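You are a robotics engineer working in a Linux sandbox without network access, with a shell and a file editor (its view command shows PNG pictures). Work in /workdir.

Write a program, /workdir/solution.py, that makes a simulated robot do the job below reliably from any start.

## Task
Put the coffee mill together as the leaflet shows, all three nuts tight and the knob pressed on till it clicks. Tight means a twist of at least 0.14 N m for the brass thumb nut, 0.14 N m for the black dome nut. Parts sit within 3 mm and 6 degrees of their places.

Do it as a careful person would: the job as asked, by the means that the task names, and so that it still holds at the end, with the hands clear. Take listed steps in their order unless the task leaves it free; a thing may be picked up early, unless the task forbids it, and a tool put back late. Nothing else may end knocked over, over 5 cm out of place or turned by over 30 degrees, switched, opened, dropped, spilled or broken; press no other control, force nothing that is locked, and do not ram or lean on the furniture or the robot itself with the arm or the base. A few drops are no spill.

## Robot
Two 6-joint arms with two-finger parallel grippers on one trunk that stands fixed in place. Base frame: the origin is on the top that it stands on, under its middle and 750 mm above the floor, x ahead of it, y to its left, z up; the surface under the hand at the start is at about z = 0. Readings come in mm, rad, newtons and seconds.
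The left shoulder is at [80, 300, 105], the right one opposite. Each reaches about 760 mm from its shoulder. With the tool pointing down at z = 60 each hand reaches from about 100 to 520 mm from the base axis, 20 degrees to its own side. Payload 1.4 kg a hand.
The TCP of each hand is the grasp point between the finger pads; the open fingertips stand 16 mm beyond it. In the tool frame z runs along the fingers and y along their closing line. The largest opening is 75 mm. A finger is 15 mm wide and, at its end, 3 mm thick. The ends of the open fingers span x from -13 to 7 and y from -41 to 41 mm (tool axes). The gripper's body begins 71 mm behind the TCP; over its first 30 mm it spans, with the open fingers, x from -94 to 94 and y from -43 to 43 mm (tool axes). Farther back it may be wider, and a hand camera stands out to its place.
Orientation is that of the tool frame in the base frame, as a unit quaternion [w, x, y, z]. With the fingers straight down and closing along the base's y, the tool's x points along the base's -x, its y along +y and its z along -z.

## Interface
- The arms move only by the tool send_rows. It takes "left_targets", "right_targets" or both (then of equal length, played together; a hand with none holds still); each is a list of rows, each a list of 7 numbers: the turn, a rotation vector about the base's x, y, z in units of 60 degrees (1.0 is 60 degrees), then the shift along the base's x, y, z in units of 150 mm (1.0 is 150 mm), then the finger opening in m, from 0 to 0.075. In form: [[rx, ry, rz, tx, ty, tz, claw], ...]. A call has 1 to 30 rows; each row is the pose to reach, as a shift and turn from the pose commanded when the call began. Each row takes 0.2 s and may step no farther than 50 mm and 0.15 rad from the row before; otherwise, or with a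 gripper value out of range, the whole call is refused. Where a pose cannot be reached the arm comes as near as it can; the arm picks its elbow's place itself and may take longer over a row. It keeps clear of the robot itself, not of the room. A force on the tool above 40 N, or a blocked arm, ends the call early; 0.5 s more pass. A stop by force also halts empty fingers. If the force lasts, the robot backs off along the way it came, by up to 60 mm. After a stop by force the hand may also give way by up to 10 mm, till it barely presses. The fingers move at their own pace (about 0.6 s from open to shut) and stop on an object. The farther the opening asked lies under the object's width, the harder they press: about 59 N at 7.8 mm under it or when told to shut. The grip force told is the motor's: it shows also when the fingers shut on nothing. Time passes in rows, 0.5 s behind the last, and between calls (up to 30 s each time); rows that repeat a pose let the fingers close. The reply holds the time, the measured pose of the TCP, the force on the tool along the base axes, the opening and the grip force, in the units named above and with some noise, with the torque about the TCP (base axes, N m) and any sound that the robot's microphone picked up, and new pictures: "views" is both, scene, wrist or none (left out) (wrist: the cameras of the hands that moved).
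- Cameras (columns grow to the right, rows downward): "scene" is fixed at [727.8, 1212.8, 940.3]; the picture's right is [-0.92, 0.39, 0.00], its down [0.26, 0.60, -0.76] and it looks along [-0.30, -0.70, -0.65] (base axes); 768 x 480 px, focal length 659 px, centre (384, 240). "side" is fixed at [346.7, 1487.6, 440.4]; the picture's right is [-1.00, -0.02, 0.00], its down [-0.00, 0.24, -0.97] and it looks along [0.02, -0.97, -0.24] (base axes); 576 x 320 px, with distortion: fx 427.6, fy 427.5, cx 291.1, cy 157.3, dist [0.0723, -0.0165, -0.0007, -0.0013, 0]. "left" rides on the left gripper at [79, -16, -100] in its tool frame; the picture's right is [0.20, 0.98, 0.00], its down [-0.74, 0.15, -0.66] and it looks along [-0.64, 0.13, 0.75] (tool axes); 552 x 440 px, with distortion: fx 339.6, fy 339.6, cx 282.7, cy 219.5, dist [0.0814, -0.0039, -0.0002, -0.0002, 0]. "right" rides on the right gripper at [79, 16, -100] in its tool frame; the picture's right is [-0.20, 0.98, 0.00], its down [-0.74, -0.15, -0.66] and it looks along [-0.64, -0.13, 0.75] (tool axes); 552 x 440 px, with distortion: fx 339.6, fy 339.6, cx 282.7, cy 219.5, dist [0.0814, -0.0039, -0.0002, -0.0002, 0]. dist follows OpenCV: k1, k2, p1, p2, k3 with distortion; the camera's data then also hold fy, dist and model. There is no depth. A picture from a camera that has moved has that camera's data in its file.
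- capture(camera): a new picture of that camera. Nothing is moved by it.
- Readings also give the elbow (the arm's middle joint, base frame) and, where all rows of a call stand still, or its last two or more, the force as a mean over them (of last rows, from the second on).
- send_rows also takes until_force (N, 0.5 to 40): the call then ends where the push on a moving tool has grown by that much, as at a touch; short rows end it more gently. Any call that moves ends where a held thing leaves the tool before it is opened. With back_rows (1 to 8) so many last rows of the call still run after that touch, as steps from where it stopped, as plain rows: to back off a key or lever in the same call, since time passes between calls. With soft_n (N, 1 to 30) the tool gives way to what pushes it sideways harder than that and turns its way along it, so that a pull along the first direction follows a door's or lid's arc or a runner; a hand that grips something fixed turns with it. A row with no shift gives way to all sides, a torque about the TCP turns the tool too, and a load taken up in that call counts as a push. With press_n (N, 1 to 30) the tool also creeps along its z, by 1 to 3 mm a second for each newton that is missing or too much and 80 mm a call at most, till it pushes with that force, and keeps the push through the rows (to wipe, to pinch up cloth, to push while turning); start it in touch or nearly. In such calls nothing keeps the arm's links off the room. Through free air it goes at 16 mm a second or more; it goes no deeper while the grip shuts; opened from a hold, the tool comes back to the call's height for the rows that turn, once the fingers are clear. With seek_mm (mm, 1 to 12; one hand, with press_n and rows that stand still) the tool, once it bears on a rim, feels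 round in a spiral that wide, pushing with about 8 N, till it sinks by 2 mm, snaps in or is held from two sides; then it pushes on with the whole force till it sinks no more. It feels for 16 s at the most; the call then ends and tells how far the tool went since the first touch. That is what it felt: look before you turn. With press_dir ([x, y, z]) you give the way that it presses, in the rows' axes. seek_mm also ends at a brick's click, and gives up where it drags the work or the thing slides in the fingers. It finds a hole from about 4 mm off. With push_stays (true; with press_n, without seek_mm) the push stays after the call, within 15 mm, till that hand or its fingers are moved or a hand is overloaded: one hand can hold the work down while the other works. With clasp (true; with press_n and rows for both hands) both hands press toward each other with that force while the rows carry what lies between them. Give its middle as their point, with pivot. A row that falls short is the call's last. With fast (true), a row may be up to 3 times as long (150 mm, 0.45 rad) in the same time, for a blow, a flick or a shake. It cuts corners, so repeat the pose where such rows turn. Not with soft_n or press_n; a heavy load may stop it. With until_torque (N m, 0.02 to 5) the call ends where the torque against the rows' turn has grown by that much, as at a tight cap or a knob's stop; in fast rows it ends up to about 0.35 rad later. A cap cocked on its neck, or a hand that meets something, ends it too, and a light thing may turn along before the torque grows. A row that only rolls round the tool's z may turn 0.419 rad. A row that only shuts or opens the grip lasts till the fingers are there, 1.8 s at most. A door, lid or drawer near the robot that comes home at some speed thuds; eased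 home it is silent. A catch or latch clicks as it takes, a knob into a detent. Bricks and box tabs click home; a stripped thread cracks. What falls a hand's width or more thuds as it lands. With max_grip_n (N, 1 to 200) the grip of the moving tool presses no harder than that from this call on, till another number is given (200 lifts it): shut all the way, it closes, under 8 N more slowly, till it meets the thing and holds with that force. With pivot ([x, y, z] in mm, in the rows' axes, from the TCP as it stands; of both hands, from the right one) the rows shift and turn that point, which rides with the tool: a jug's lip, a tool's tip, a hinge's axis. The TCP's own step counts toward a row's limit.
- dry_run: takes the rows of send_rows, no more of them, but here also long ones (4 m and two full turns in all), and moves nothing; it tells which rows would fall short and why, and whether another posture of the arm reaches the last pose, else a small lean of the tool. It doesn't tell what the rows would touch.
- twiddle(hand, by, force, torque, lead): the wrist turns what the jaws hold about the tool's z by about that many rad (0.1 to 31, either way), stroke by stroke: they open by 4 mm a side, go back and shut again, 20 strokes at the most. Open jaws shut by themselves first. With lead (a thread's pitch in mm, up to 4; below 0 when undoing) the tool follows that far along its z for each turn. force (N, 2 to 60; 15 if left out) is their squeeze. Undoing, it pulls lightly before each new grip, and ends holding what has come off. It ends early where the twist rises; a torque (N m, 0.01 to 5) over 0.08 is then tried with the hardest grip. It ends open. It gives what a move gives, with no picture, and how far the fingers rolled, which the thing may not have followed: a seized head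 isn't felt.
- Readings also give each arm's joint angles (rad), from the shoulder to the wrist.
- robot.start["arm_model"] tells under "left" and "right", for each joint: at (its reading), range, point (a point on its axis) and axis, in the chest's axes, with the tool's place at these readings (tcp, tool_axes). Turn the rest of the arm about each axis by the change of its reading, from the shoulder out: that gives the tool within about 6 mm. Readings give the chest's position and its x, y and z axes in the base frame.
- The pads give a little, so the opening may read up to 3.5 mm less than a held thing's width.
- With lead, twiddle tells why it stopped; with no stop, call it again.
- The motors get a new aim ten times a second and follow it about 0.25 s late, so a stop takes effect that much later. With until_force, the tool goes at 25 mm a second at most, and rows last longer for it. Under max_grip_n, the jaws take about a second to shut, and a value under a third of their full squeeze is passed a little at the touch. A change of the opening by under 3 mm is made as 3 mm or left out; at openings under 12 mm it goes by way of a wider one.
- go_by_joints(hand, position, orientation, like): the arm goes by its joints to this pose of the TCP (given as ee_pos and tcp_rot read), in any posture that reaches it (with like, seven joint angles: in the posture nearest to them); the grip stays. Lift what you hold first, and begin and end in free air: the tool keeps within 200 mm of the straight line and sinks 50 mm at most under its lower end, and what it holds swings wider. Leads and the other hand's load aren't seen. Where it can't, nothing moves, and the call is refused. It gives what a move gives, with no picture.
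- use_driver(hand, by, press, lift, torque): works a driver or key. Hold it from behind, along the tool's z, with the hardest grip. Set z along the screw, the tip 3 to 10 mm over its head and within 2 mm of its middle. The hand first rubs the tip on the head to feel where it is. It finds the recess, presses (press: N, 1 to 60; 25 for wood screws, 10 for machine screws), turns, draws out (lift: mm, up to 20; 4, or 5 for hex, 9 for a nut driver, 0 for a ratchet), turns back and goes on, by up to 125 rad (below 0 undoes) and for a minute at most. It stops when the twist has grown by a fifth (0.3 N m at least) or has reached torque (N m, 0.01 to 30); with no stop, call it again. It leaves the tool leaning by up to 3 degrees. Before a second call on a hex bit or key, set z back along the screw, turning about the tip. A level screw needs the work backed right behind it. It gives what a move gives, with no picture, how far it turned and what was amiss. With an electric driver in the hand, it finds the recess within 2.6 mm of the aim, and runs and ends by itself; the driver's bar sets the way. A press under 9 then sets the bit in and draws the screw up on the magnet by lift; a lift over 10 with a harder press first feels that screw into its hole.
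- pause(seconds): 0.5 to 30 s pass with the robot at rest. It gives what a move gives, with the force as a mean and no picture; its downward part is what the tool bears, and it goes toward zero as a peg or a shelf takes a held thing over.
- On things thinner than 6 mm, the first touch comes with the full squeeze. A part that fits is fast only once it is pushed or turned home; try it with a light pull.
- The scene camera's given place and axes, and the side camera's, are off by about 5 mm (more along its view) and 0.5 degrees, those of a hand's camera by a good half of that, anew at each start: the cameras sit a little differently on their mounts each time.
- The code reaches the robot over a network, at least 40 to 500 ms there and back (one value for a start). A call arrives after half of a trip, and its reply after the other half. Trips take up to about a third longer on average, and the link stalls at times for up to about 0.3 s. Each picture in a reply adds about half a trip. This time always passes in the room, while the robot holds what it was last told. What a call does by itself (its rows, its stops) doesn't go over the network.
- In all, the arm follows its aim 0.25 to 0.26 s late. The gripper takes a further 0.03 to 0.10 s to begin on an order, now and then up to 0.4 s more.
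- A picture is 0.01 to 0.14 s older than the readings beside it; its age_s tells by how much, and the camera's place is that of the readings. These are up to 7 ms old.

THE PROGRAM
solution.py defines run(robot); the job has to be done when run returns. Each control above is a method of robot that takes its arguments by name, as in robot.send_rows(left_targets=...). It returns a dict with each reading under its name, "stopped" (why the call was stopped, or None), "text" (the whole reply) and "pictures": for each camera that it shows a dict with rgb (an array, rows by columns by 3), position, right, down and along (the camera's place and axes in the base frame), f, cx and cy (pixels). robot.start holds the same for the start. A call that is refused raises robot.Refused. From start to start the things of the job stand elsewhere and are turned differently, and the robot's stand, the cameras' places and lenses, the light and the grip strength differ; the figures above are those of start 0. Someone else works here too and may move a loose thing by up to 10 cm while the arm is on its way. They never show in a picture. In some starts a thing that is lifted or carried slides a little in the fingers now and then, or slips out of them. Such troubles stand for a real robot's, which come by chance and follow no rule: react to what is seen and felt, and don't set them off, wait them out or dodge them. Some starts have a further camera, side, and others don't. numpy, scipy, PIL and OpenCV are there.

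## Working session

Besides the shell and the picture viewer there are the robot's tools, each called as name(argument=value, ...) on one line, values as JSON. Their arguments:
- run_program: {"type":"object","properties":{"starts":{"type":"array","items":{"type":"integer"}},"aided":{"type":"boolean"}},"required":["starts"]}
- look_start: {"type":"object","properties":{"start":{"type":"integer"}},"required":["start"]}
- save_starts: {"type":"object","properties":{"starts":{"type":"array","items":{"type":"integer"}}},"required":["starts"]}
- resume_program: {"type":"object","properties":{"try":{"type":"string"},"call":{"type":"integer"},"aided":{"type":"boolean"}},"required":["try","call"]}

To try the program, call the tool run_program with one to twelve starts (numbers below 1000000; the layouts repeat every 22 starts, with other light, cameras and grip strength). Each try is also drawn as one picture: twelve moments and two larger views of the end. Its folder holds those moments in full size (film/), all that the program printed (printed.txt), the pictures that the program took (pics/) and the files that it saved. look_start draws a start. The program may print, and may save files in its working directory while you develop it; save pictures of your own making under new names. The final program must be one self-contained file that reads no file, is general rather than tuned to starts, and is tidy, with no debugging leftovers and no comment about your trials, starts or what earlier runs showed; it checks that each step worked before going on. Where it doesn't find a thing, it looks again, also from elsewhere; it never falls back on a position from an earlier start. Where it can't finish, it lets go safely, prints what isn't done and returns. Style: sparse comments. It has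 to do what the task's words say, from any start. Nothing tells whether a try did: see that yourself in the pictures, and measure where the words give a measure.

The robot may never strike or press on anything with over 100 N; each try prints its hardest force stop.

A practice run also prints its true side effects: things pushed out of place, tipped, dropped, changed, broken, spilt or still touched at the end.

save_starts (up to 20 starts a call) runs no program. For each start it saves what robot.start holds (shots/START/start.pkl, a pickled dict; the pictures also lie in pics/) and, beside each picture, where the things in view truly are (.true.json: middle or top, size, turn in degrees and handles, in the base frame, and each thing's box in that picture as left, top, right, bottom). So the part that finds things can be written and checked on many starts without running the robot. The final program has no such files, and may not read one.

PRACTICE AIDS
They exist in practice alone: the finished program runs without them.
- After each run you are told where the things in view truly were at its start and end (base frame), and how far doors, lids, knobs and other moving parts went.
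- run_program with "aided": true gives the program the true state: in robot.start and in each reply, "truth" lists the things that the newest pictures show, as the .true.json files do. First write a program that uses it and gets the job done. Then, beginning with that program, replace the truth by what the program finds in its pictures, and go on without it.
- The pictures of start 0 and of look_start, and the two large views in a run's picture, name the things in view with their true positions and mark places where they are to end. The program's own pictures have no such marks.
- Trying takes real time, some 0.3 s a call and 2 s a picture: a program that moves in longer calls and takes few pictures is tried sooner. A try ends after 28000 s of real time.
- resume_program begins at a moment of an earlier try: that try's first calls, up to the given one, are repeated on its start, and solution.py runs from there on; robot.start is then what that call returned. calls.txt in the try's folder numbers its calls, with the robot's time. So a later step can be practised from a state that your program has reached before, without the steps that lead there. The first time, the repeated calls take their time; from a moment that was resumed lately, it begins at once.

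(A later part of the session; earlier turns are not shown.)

```bash
cd /workdir && wc -l src/*.py dev/*.py | tail -80
```

```text
    13 dev/d1.py
    28 dev/d2.py
    18 dev/d3.py
    20 dev/d4.py
    18 dev/d5.py
    13 dev/e1.py
    11 dev/e2.py
    22 dev/e3.py
     5 dev/e4.py
     9 dev/e5.py
    12 dev/e6.py
     4 dev/ed.py
    13 dev/f1.py
    27 dev/f2.py
    50 dev/f3.py
    16 dev/g1.py
    15 dev/g10.py
     6 dev/g11.py
     6 dev/g12.py
    17 dev/g2.py
    14 dev/g3.py
    10 dev/g4.py
    10 dev/g5.py
    31 dev/g6.py
     5 dev/g7.py
    14 dev/g8.py
    10 dev/g9.py
    28 dev/k1.py
    15 dev/k2.py
    54 dev/k3.py
     9 dev/k4.py
    22 dev/kin0.py
    26 dev/layouts.py
   129 dev/lib0.py
    10 dev/lst.py
     9 dev/m1.py
    16 dev/m10.py
    23 dev/m2.py
    20 dev/m3.py
    35 dev/m4.py
    12 dev/m5.py
    10 dev/m6.py
    27 dev/m7.py
    12 dev/m8.py
    11 dev/m9.py
    14 dev/mont.py
    42 dev/p1.py
    14 dev/p2.py
    17 dev/p3.py
    11 dev/t1.py
     8 dev/t2.py
    15 dev/t_ik.py
    12 dev/v1.py
    10 dev/v2.py
     7 dev/v3.py
    33 dev/x1.py
    17 dev/x10.py
    16 dev/x11.py
    11 dev/x12.py
     9 dev/x13.py
    26 dev/x2.py
    17 dev/x3.py
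    16 dev/x4.py
    33 dev/x5.py
    32 dev/x6.py
    18 dev/x7.py
    14 dev/x8.py
     7 dev/x9.py
    12 dev/y1.py
     7 dev/y2.py
    12 dev/y3.py
    45 dev/y4.py
     5 dev/y5.py
    23 dev/y6.py
    20 dev/y7.py
    14 dev/y8.py
    18 dev/z1.py
    14 dev/z2.py
    27 dev/z3.py
  4551 total
```

```bash
cd /workdir && cat src/75_planning.py
```

```text
# ---------------------------------------------------------------- where parts are held and where they belong

TURNS = np.arange(24) * PI / 12


class Hold:
    """Where an upright part is pinched: fingertips down to `level`, across `width`, first opened by `gap` more.
    With a gap below zero the fingers go into a hollow and spread. A `spare` hold is for carrying only."""

    def __init__(self, level, width, headings=TURNS / DEG, at=(0, 0), gap=20, leans=range(-132, 133, 6), spare=False,
                 frame=np.eye(4)):
        self.level, self.width, self.at, self.spare, self.frame = level, width, at, spare, frame
        self.opening, self.shut = width + gap, 0.0 if gap > 0 else OPEN
        self.tools = [self.tool(heading * DEG, lean * DEG) for heading in headings for lean in leans]

    def tool(self, heading, lean):
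        R = hand_turn(heading, lean)
        p = vec(*self.at, 0) - R @ PAD
        p[2] = self.level - min(R[2] @ (x, 0, TIP) for x in (-5.4, 5.9))
        return self.frame @ pose(p, R)


class Seat:
    """Where a part belongs on its parent. Along z of `frame` it is free above `clear`, may catch at the
    `gates` and comes to rest or is let go at `rest`."""

    def __init__(self, parent, place, gates, clear, play, rest=0.0, lean=46, frame=np.eye(4), spot=(0, 0)):
        self.parent, self.place, self.gates, self.clear, self.play = parent, place, gates, clear, play
        self.rest, self.lean, self.frame, self.spot = rest, lean * DEG, frame, spot
        self.level = frame[2, 2] < 0.5

    def way(self, home):
        poses = [home @ self.frame @ pose((*self.spot, h)) @ inv(self.frame) for h in (self.rest, self.clear + 8)]
        return poses + [lifted(poses[-1], RISE)] * int(self.level)


RISE = 45.0
LYING = pose(R=[(0, 0, -1), (-1, 0, 0), (0, 1, 0)])
ACROSS = [h + d for h in (0, 180) for d in (0, 15, -15, 30, -30)]
HOLDS = {
    "body": [Hold(64, 28, gap=-16, leans=(16, 22, 28))],
    "drawer": [Hold(31, 7.9, (0, 180), (0, -3.95), 12)] + [
        Hold(22, 4.9, (90, 270), (x, 45), spare=True) for x in (-42, 42)],
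    "ring": [Hold(14, 41.7, [h + d for h in (0, 180) for d in range(-45, 46, 15)])],
    "spindle": [Hold(50, 9.8)],
    "hopper": [Hold(36.5, 18.8, ACROSS, gap=16)] + [
        Hold(36.5, 3.1, (a - 90, a + 90), 38.5 * rz(a * DEG)[:2, 0], 16, range(30, 61, 6), True)
        for a in (25, 40, 55, 125, 140, 155, 205, 220, 235, 305, 320, 335)],
    "nut": [Hold(4.5, 21.5, gap=16)],
    "lid": [Hold(7, 29.8)],
    "wheel": [Hold(1.5, 39)],
    "crank": [Hold(1, 23.3, (0, 15, -15, 180, 165, 195), gap=16)],
    "dome": [Hold(2.5, 21.4)],
    "knob": [Hold(22, 28.6), Hold(-6, 40, (0, 180), (0, 20), 16, range(-42, 49, 6), True, LYING)],
}
PUSHER = Hold(13, 0, (), (0, -31))
SEATS = {
    "drawer": Seat("body", (0, FRONT, SILL), [107.4], 109, 1.5, 38, 31, frame=pose((0, 107.35, 0)) @ FORWARD, spot=(0, 4.5)),
    "ring": Seat("body", (0, 0, POCKET), [14], 14, 1.0, 6),
    "spindle": Seat("body", (0, 0, POCKET), [8], 30, 0.6),
    "hopper": Seat("body", (0, 0, PLATE), [54.5, 41.9, 33.5, 17, 8], 91, 0.8),
    "nut 1": Seat("body", (STUD, STUD, PLATE + EAR), [12.5], 13, 0.8, 6.3),
    "nut 2": Seat("body", (-STUD, -STUD, PLATE + EAR), [12.5], 13, 0.8, 6.3),
    "lid": Seat("spindle", (0, 0, 60), [45, 32.4, 24], 45, 0.6),
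    "wheel": Seat("spindle", (0, 0, 74), [31, 18.4, 10], 31, 0.8),
    "crank": Seat("spindle", (0, 0, 84), [21, 8.4], 21, 0.6),
    "dome": Seat("spindle", (0, 0, 91.4), [13.6], 14, 0.8, 6.7),
    "knob": Seat("crank", (CRANK, 0, 7.4), [15.8], 16, 0.6, 10, 31),
}
STAND = Seat("block", (0, 0, 14), [8], 10, 0.6)
LOOSE = {"spindle": spread(0.3, (0.3, 0.3, 12)), "crank": about((19, 0, 0), spread(0.8, (2, 4, 5)))}
FOOT = (-70, -70), (70, 70)
LANE = (-52, -212), (52, -65)


class Move:
    """An arm, how it holds a thing (G: the tool in the thing's axes) and the pose that the thing is to get."""

    def __init__(self, arm, thing, hold, G, goal):
        self.arm, self.thing, self.hold, self.G, self.goal = arm, thing, hold, G, goal


def filled(P):
    """Points all over the convex figure that the points P span on the table."""
    corners = P[ConvexHull(P[:, :2]).vertices, :2]
    rim = np.vstack([np.linspace(a, b, math.ceil(norm(b - a) / 10), endpoint=False)
                     for a, b in zip(corners, np.roll(corners, -1, 0))])
    rim = rim[np.unique(np.round(rim / 7), axis=0, return_index=True)[1]]
    return np.vstack([rim.mean(0) + (rim[::k] - rim.mean(0)) * s for k, s in ((1, 1), (2, 0.65), (4, 0.3))])


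def corners_of(rectangle):
    return np.array([(x, y, 0) for x, _ in rectangle for _, y in rectangle], float)


def gaps(poses, rectangle, P):
    """For each pose, how far the points P stay outside a rectangle in its axes."""
    Q = (P - poses[:, None, :2, 3]) @ poses[:, :2, :2]
    return np.linalg.norm(np.maximum(np.maximum(rectangle[0] - Q, Q - rectangle[1]), 0), axis=2).min(1)


def longest_run(good):
    """Indices of the longest unbroken stretch of a ring of flags, counting down."""
    n = len(good)
    runs = ([*itertools.takewhile(lambda i: good[i], ((k - j) % n for j in range(n)))] for k in range(n))
    return max(runs, key=len)


class Planner:
    def __init__(self, world):
        self.world, self.site, self.whim = world, None, 0.0
        self.holds = {kind: [hold for hold in holds for _ in hold.tools] for kind, holds in HOLDS.items()}
        self.tools = {kind: np.array([G for hold in holds for G in hold.tools]) for kind, holds in HOLDS.items()}
        self.spare = {kind: np.array([hold.spare for hold in holds]) for kind, holds in self.holds.items()}
        self.feet = np.vstack([circle(r, 40, *a.base[:2, 3]) for a in world.arms for r in (100, 60)] + [circle(60, 30)])
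        self.swing = Solid([rod(CRANK + 9, -13, 24), rod(CRANK - 6, 7.5, 30, True)], 20, 2)

    def on_table(self, poses, rectangle):
        P = (poses[:, None, :2, :2] @ corners_of(rectangle)[:, :2, None])[..., 0] + poses[:, None, :2, 3]
        return np.all(self.world.beyond_table(P) < 10, 1)

    def outline(self, thing):
        return filled(apply(thing.T, thing.solid.hull))

    def home(self, name, site=None):
        """Where a part will be, with the body at its site and the crank as the leaflet has it."""
        if name == "body":
            return self.site if site is None else site
        return self.home(SEATS[name].parent, site) @ pose(SEATS[name].place)

    def homes(self, thing):
        seat, turns = SEATS[thing.name], thing.solid.turns or 24
        parent = self.world[seat.parent]
        T = parent.T @ pose(seat.place) if parent.done else self.home(thing.name)
        turns = (4 if parent.done else 24) if thing.name == "crank" else turns
        return [T @ flat(0, 0, 2 * PI * k / turns) for k in range(turns)]

    # ------------------------------------------------------------ carrying a part

    def ease(self, arm, thing, ways, seat=None, grips=slice(None)):
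        """The cost of each grip (columns) for taking a thing through each list of poses (rows)."""
        T = np.asarray(ways)[:, :, None] @ self.tools[thing.kind][grips]
        lean, spare = np.arccos(np.clip(-T[..., 2, 2], -1, 1)), self.spare[thing.kind][grips]
        camera = T[..., :3, :] @ (87, 0, -107, 1) - arm.base[:3, 3] * (1, 1, 0)
        fine = (lean < seat.lean) & ~spare if seat else lean < 62 * DEG
        fine &= (np.abs(T[..., 2, 1]) < 0.2) & (T[..., 2, :] @ (-94, 0, -62, 1) > 2) & (camera[..., 2] > 21)
        fine &= np.hypot(camera[..., 0], camera[..., 1]) > 85
        cost = np.full(fine.shape, np.inf)
        cost[fine] = arm.strain(arm.backward(T[fine])) + 0.6 * lean[fine] ** 2
        return cost.max(1) + 0.5 * spare

    def passage(self, arm, thing, way, grip, obstacles):
        """Joint values for a grip along a list of poses, if the open hand has room there; else None."""
        G, opening = self.tools[thing.kind][grip], self.holds[thing.kind][grip].opening
        path = [arm.solve(T @ G, 0.03) for T in [way[0], lifted(way[0], 15), *way[1:]]]
        if any(q is None for q in path) or self.world.room(arm, path, opening, None, obstacles, -2, True) < 0.5:
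            return None
        if thing.name != "body" and self.world.room(arm, path[:2], opening, None, [(thing.solid, way[0])], -2, True) < -0.5:
            return None
        return path

    def takes(self, arm, thing, skip=(), most=40):
        """The easiest grips by which an arm can take a thing where it lies: {grip: (cost, joint values)}."""
        way = [thing.T, lifted(thing.T, self.rise(thing))]
        cost, obstacles = self.ease(arm, thing, [way])[0], self.world.obstacles(skip=[thing, *skip])
        cost, found = cost + self.whim * self.world.rng.random(len(cost)), {}
        for grip in np.argsort(cost)[:np.isfinite(cost).sum()]:
            path = self.passage(arm, thing, way, grip, obstacles) if len(found) < most else None
            if path:
                found[grip] = cost[grip], path
        return found

    def rise(self, thing):
        """How far a thing has to be lifted to come free."""
        seat = SEATS.get(thing.name)
        if seat and not seat.level and thing.parent is self.world[seat.parent]:
            return max(20.0, seat.clear + 8 - (thing.node.T[2, 3] - seat.place[2]))
        return RISE

    def choose(self, thing, goals, ways, extra, seat=None):
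        """The cheapest move that takes a thing through one of the ways."""
        options, obstacles = [], self.world.obstacles(skip=[thing])
        takes = {arm: self.takes(arm, thing, most=150) for arm in self.world.arms}
        for arm, found in takes.items():
            grips = list(found)
            cost = 2 * self.ease(arm, thing, ways, seat, grips) + [found[g][0] for g in grips] + extra[:, None]
            order = np.argsort(cost, None)[:min(1500, np.isfinite(cost).sum())]
            options += [(cost[k, n], arm, k, grips[n]) for k, n in zip(*np.unravel_index(order, cost.shape))]
        barred = set()
        for _, arm, k, grip in sorted(options, key=lambda o: o[0]):
            G, hold = self.tools[thing.kind][grip], self.holds[thing.kind][grip]
            key = arm, *np.round((ways[k][0] @ G)[:3].ravel() * 20)
            if key in barred or (arm, grip) in barred:
                continue
            path = self.passage(arm, thing, ways[k], grip, obstacles)
            if path and not arm.allowed(takes[arm][grip][1][::-1], hold.opening):
                barred.add((arm, grip))
            elif path and arm.allowed(path[::-1], hold.opening):
                return Move(arm, thing, hold, G, goals[k])
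            else:
                barred.add(key)
        return None

    def to_seat(self, thing):
        seat, homes = SEATS[thing.name], self.homes(thing)
        extra = np.zeros(len(homes))
        if thing.name == "crank":
            toward = bearing(self.world.right.base[:3, 3] - homes[0][:3, 3])
            extra += [abs(wrap(yaw_of(T) - toward)) < 50 * DEG for T in homes]
        move = self.choose(thing, homes, np.array([seat.way(T) for T in homes]), extra, seat)
        if move:
            move.goal = inv(self.world[seat.parent].T) @ move.goal
        return move

    def to_spot(self, thing, shun=None):
        """A move to a free spot of the table from which the thing is easier to fit."""
        world, seat = self.world, SEATS[thing.name]
        taken = [self.outline(t) for t in world.things.values() if t.known and t is not thing and not t.done]
        taken += [self.feet, filled(apply(self.site, corners_of(FOOT)))]
        if not world["drawer"].done and thing.name != "drawer":
            taken.append(filled(apply(self.site, corners_of(LANE) * (0.8, 1, 1))))
        if shun:
            taken += [circle(r, 30, *shun.middle[:2]) for r in (40, 80)]
        attitudes = [np.eye(4)] * (thing.name != "spindle")
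        if tilt_of(thing.T) > 150 * DEG:
            attitudes = [thing.solid.resting(0, 0, ry(PI / 2))]
        elif tilt_of(thing.T) > 20 * DEG:
            attitudes.append(shifted(thing.T, thing.middle * (-1, -1, 0)))
        gives = {arm: self.ease(arm, thing, [seat.way(T) for T in self.homes(thing)], seat).min(0)
                 for arm in world.arms}
        goals, extra = [], []
        for attitude in attitudes:
            shape = apply(attitude, thing.solid.hull)[:, :2]
            rectangle = shape.min(0), shape.max(0)
            spots = np.array([flat(x, y, yaw) for x in range(60, 520, 30) for y in range(-210, 720, 30) for yaw in TURNS])
            spots = spots[self.on_table(spots, rectangle)]
            gap = np.concatenate([gaps(s, rectangle, np.vstack(taken)) for s in np.array_split(spots, 12)])
            cost = (np.maximum(55 - gap, 0) / 30) ** 2 + np.linalg.norm(spots[:, :3, 3] - thing.middle, axis=1) / 1500
            ways = np.stack([spots @ attitude, lifted(spots @ attitude, RISE)], 1)[gap > 12]
            stands = tilt_of(attitude) < 20 * DEG
            promise = np.full(len(ways), np.inf)
            for arm, give in gives.items():
                then = 2 * give
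                if not stands and goals:
                    some = np.array(goals[:400])
                    then = np.minimum(then, 3 + self.ease(arm, thing, np.stack([some, lifted(some, RISE)], 1)).min(0))
                grips = np.argsort(then)[:min(150 if stands else 400, np.isfinite(then).sum())]
                if len(grips) and len(ways):
                    promise = np.minimum(promise, (self.ease(arm, thing, ways, grips=grips) + then[grips]).min(1))
            cost = cost[gap > 12] + np.minimum(promise, 15) + 0.3 * world.rng.random(len(ways))
            cost[np.abs(ways[:, 0] - thing.T)[:, :3].reshape(-1, 12) @ np.tile((20, 20, 20, 1), 3) < 60] += 15
            best = np.argsort(cost)[:1200]
            goals, extra = goals + list(ways[best, 0]), extra + list(cost[best])
        if not goals:
            return None
        ways = np.stack([goals, lifted(goals, RISE)], 1)
        return self.choose(thing, goals, ways, np.array(extra))

    def loose(self):
        return [t for t in self.world.things.values() if t.known and t.name in SEATS and not t.parent]

    def can_take(self, thing, skip):
        return any(self.takes(arm, thing, skip, 1) for arm in self.world.arms)

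    def to_clear(self, thing, possible=None):
        """A move that takes away a neighbour which keeps the hands from a thing."""
        near = [t for t in self.loose() if t is not thing and norm(t.middle - thing.middle) < 320]
        near.sort(key=lambda t: norm(t.middle - thing.middle))
        for skip in [[t] for t in near] + [near[:n] for n in range(2, len(near) + 1)]:
            if (possible or self.can_take)(thing, skip):
                for other in skip:
                    move = self.to_spot(other, thing)
                    if move:
                        return move
        return None

    def raking(self, thing, skip=()):
        """An arm, its opening, a tool pose that lays a finger over a far thing and the pull that brings it in."""
        world, options = self.world, []
        arm = min(world.arms, key=lambda a: norm(thing.middle - a.base[:3, 3]))
        reach = (thing.middle - arm.base[:3, 3]) * (1, 1, 0)
        out, obstacles = unit(reach), world.obstacles(skip=[thing, *skip])
        size = ((apply(thing.T, thing.solid.hull) - thing.middle) @ out).max()
        for beyond, lean, side, width in itertools.product((24, 16, 8, 0, -8), range(44, 84, 3), (1, -1), (0, OPEN)):
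            R = hand_turn(bearing(out), lean * DEG, side * PI / 2)
            finger = (SKIN + (0, width / 2, 0)) * (1, -np.sign(R[2, 1]), 1) @ R.T
            T = pose(thing.middle + out * (size + beyond) - finger[:8].mean(0), R)
            T[2, 3] = -finger[:, 2].min()
            options.append((lean - 0.7 * beyond + width / 20 + 3 * (side != arm.side), width, T, size + beyond))
        for _, width, T, lap in sorted(options, key=lambda o: o[0]) if norm(reach) > 520 else ():
            for pull in (110, 75, 45) if arm.solve(lifted(T, RISE), 0.01) is not None else ():
                way = [lifted(T, RISE)] + [shifted(T, -out * d) for d in np.linspace(0, lap + pull, 6)]
                path = [arm.solve(P, 0.01) for P in way]
                if all(q is not None for q in path) and world.room(arm, path, width, None, [], -2, True) > 0:
                    if world.room(arm, path, width, None, obstacles, -20, True) > 12:
                        return arm, width, T, -out * (lap + pull)
        return None

    def pushing(self, drawer, only=None):
        """An arm and its tool poses (above, before the knob, with the drawer shut) to push the drawer in."""
        world, options = self.world, []
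        home, obstacles = world["body"].T @ pose(SEATS["drawer"].place), world.obstacles(skip=[drawer])
        before = home @ pose((0, min(0, (inv(home) @ drawer.T)[1, 3]) - 12, 0))
        for arm, heading, lean in itertools.product([only] if only else world.arms, (0, PI), range(-24, 37, 6)):
            G = turned(PUSHER.tool(heading, lean * DEG), vec(10 * DEG, 0, 0), vec(0, -31, 13))
            poses = [lifted(before @ G, RISE), before @ G, home @ G]
            path = [arm.solve(T, 0.05) for T in poses]
            if all(q is not None for q in path) and world.room(arm, path, 0, None, obstacles, alone=True) > 2:
                options.append((max(arm.strain(q) for q in path) + (lean * DEG) ** 2, arm, poses))
        if not options:
            raise Stuck("the drawer cannot be pushed in")
        return min(options, key=lambda o: o[0])[1:]

    # ------------------------------------------------------------ turning a nut

    def mill(self, site, names=("body", "drawer", "spindle", "hopper")):
        """What stands in the way of the hands once the mill is built up at a site."""
        world = self.world
        return ([(world[n].solid, self.home(n, site)) for n in names] +
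                [(world[n].solid, world[n].T) for n in ("easel", "block") if world[n].known])

    def circles(self, arm, thing, axis, obstacles):
        """For some leans: the grip, and joint values at every turn about a nut where the open hand has room."""
        hold = HOLDS[thing.kind][0]
        for lean in (8, 16, 24, 32, 40):
            G, ring = lifted(hold.tool(0, lean * DEG), 2.5 * (thing.kind == "dome")), []
            for turn in np.arange(48) * PI / 24:
                q = arm.solve(axis @ flat(0, 0, turn) @ G, 0.05)
                free = q is not None and self.world.room(arm, [q], hold.width + 12, None, obstacles, alone=True) > 2
                ring.append(q if free else None)
            yield G, ring

    def posts(self, arm, axis, obstacles, crank):
        """Tool poses (outside, inside the crank's circle) in which shut fingers bar the crank's way."""
        toward = bearing(arm.base[:3, 3] - axis[:3, 3])
        for side, lean in itertools.product(np.arange(-60, 61, 15) * DEG, (50 * DEG, 65 * DEG, 80 * DEG)):
            out, R = rz(toward + side)[:, 0], hand_turn(toward + side + PI, lean)
            poses = [pose(axis[:3, 3] + out * r - 24 * UP - R @ (5.9, 0, TIP), R) for r in (115, 70)]
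            path = [arm.solve(T, 0.05) for T in poses]
            if crank is not None and abs(wrap(toward + side - crank)) < 25 * DEG or any(q is None for q in path):
                continue
            if self.world.room(arm, path, 0, None, obstacles, alone=True) > 8:
                yield poses, outer_balls(arm, path[1], 0), float(arm.strain(path[1]))

    def turning(self, thing, site, obstacles, crank=None):
        """How to turn a nut: (worth, arm, grip, stroke as (from, to), the other hand's post), or None."""
        axis, options = self.home(thing.name, site), []
        for arm in self.world.arms:
            if options and max(o[0] for o in options) > 90 * DEG:
                break
            posts, extra = [(None, None, 0)], []
            if thing.name == "dome":
                posts = list(self.posts(self.world.other(arm), axis, obstacles, crank))
                extra = [(self.swing, self.home("crank", site))]
            for G, ring in self.circles(arm, thing, axis, obstacles + extra) if posts else ():
                hands = [q is not None and outer_balls(arm, q, 35) for q in ring]
                for post, shape, strain in posts:
                    run = longest_run([h is not False and (post is None or apart(h, shape) > 16) for h in hands])
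                    span = (len(run) - 1) * PI / 24
                    if span > 45 * DEG:
                        worth = min(span, 170 * DEG) + 0.8 * (-G[2, 2] - 1) - 0.2 * strain
                        options.append((worth, arm, G, (run[0] * PI / 24, run[0] * PI / 24 - span), post))
        return max(options, key=lambda o: o[0], default=None)

    # ------------------------------------------------------------ the body's site

    def level_way(self, arm, body, G, goal, obstacles):
        """Joint values that lift the body, carry it upright to a pose and hold it above that."""
        def polar(T):
            d = T[:3, 3] - arm.base[:3, 3]
            return vec(bearing(d), math.hypot(d[0], d[1]), wrap(yaw_of(T @ G @ pose(R=DOWN)) - bearing(d)))

        start, end, load = polar(body.T), polar(goal), (body, inv(G))
        n = 2 + int(np.abs((end - start) * (300, 1, 100)).max() / 15)
        for bulge, rise in itertools.product((0, 50, -50, 100, 160), (60, 75, 45, 90, 32)):
            path = []
            for t in np.linspace(0, 1, n):
                swing, far, turn = start + (end - start) * t + (0, bulge * math.sin(PI * t), 0)
                T = flat(*(arm.base[:2, 3] + far * rz(swing)[:2, 0]), swing + turn - yaw_of(G @ pose(R=DOWN)), rise)
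                path.append(arm.solve(T @ G, 0.03))
            if all(q is not None for q in path) and self.world.room(arm, path, 15, load, obstacles, alone=True) > 14:
                return path
        return None

    def to_site(self, site, skip=()):
        """A move of the body to a site, with its way; or None."""
        body = self.world["body"]
        obstacles = self.world.obstacles(skip=[body, *skip])
        for arm in self.world.arms:
            for grip in self.takes(arm, body, skip):
                G = self.tools["body"][grip]
                if self.passage(arm, body, [site, lifted(site, RISE)], grip, obstacles):
                    move = Move(arm, body, HOLDS["body"][0], G, site)
                    move.path = self.level_way(arm, body, G, site, obstacles)
                    if move.path:
                        return move
        return None

    def in_the_way(self, sites, moved):
        """For each loose part, at which of the sites it would have to be cleared away, and how near it is."""
        for thing in self.loose():
            foot, lane = (gaps(sites, rectangle, self.outline(thing)) for rectangle in (FOOT, LANE))
            yield thing, moved & (foot < 22) | (lane < 10) & (thing.name != "drawer"), foot

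    def workable(self, site):
        """Whether the steps that need most room can be done at a site."""
        world, obstacles = self.world, self.mill(site, ["body"])
        drawer, seat = world["drawer"], SEATS["drawer"]
        way = seat.way(self.home("drawer", site))
        if not any(self.passage(arm, drawer, way, grip, obstacles) for arm in world.arms
                   for grip in np.flatnonzero(np.isfinite(self.ease(arm, drawer, [way], seat)[0]))):
            return False
        plans = (self.turning(world[name], site, self.mill(site)) for name in ("dome", "nut 1", "nut 2"))
        return all(plan and plan[0] > 65 * DEG for plan in plans)

    def choose_site(self):
        """Choose where the mill is built: both arms reach it there and the drawer has room to go in."""
        world, body, left = self.world, self.world["body"], self.world.left
        sites = np.array([flat(*body.T[:2, 3], yaw_of(body.T))] + [
            flat(*(left.base[:2, 3] + far * rz(swing * DEG)[:2, 0]), yaw)
            for far in range(240, 390, 20) for swing in range(-78, 19, 4) for yaw in TURNS])
        moved = np.arange(len(sites)) > 0
        cost = moved * 3 + np.linalg.norm(sites[:, :3, 3] - body.T[:3, 3], axis=1) / 400
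        cost += (np.maximum(np.linalg.norm(sites[:, :3, 3] - world.right.base[:3, 3], axis=1) - 600, 0) / 90) ** 2
        cost += (np.maximum(275 - np.linalg.norm(sites[:, :2, 3] - left.base[:2, 3], axis=1), 0) / 35) ** 2
        fixed = np.vstack([self.feet] + [self.outline(world[n]) for n in ("easel", "block") if world[n].known])
        cost[(gaps(sites, LANE, fixed) < 10) | moved & ((gaps(sites, FOOT, fixed) < 22) | ~self.on_table(sites, FOOT))] = np.inf
        for thing, blocks, gap in self.in_the_way(sites, moved):
            cost += np.where(blocks, 2 + (thing.solid.radius > 60), np.maximum(45 - gap, 0) / 45)
        sites, moved, cost = (a[np.isfinite(cost)] for a in (sites, moved, cost))
        for name, weight in (("drawer", 0.7), ("hopper", 0.3), ("knob", 0.7)):
            seat, thing = SEATS[name], world[name]
            ways = sites[:, None] @ np.array(seat.way(self.home(name, np.eye(4))))
            relays = [1.5 * np.isinf(self.ease(arm, thing, [[thing.T]])) * (name == "drawer") for arm in world.arms]
            cost += np.min([weight * self.ease(arm, thing, ways, seat) + relay + (arm is not left)
                            for arm, relay in zip(world.arms, relays)], (0, 2))
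        lifts = [self.ease(arm, body, np.stack([sites, lifted(sites, RISE)], 1)) +
                 self.ease(arm, body, [[body.T, lifted(body.T, 32)]]) for arm in world.arms]
        cost += np.where(moved, 0.3 * np.min(lifts, (0, 2)), 0)
        for _ in range(40):
            k = np.argmin(cost)
            if not np.isfinite(cost[k]):
                break
            blockers = [thing for thing, blocks, _ in self.in_the_way(sites[[k]], moved[[k]]) if blocks[0]]
            alike = (np.linalg.norm(sites[:, :3, 3] - sites[k, :3, 3], axis=1) < 30) & (sites[:, :3, 0] @ sites[k, :3, 0] > 0.9)
            if (not moved[k] or self.to_site(sites[k], blockers)) and self.workable(sites[k]):
                self.site = sites[k]
                return bool(moved[k])
            cost[alike] += 1.5
            cost[k] = np.inf
        raise Stuck("there is no room to build the mill")
```

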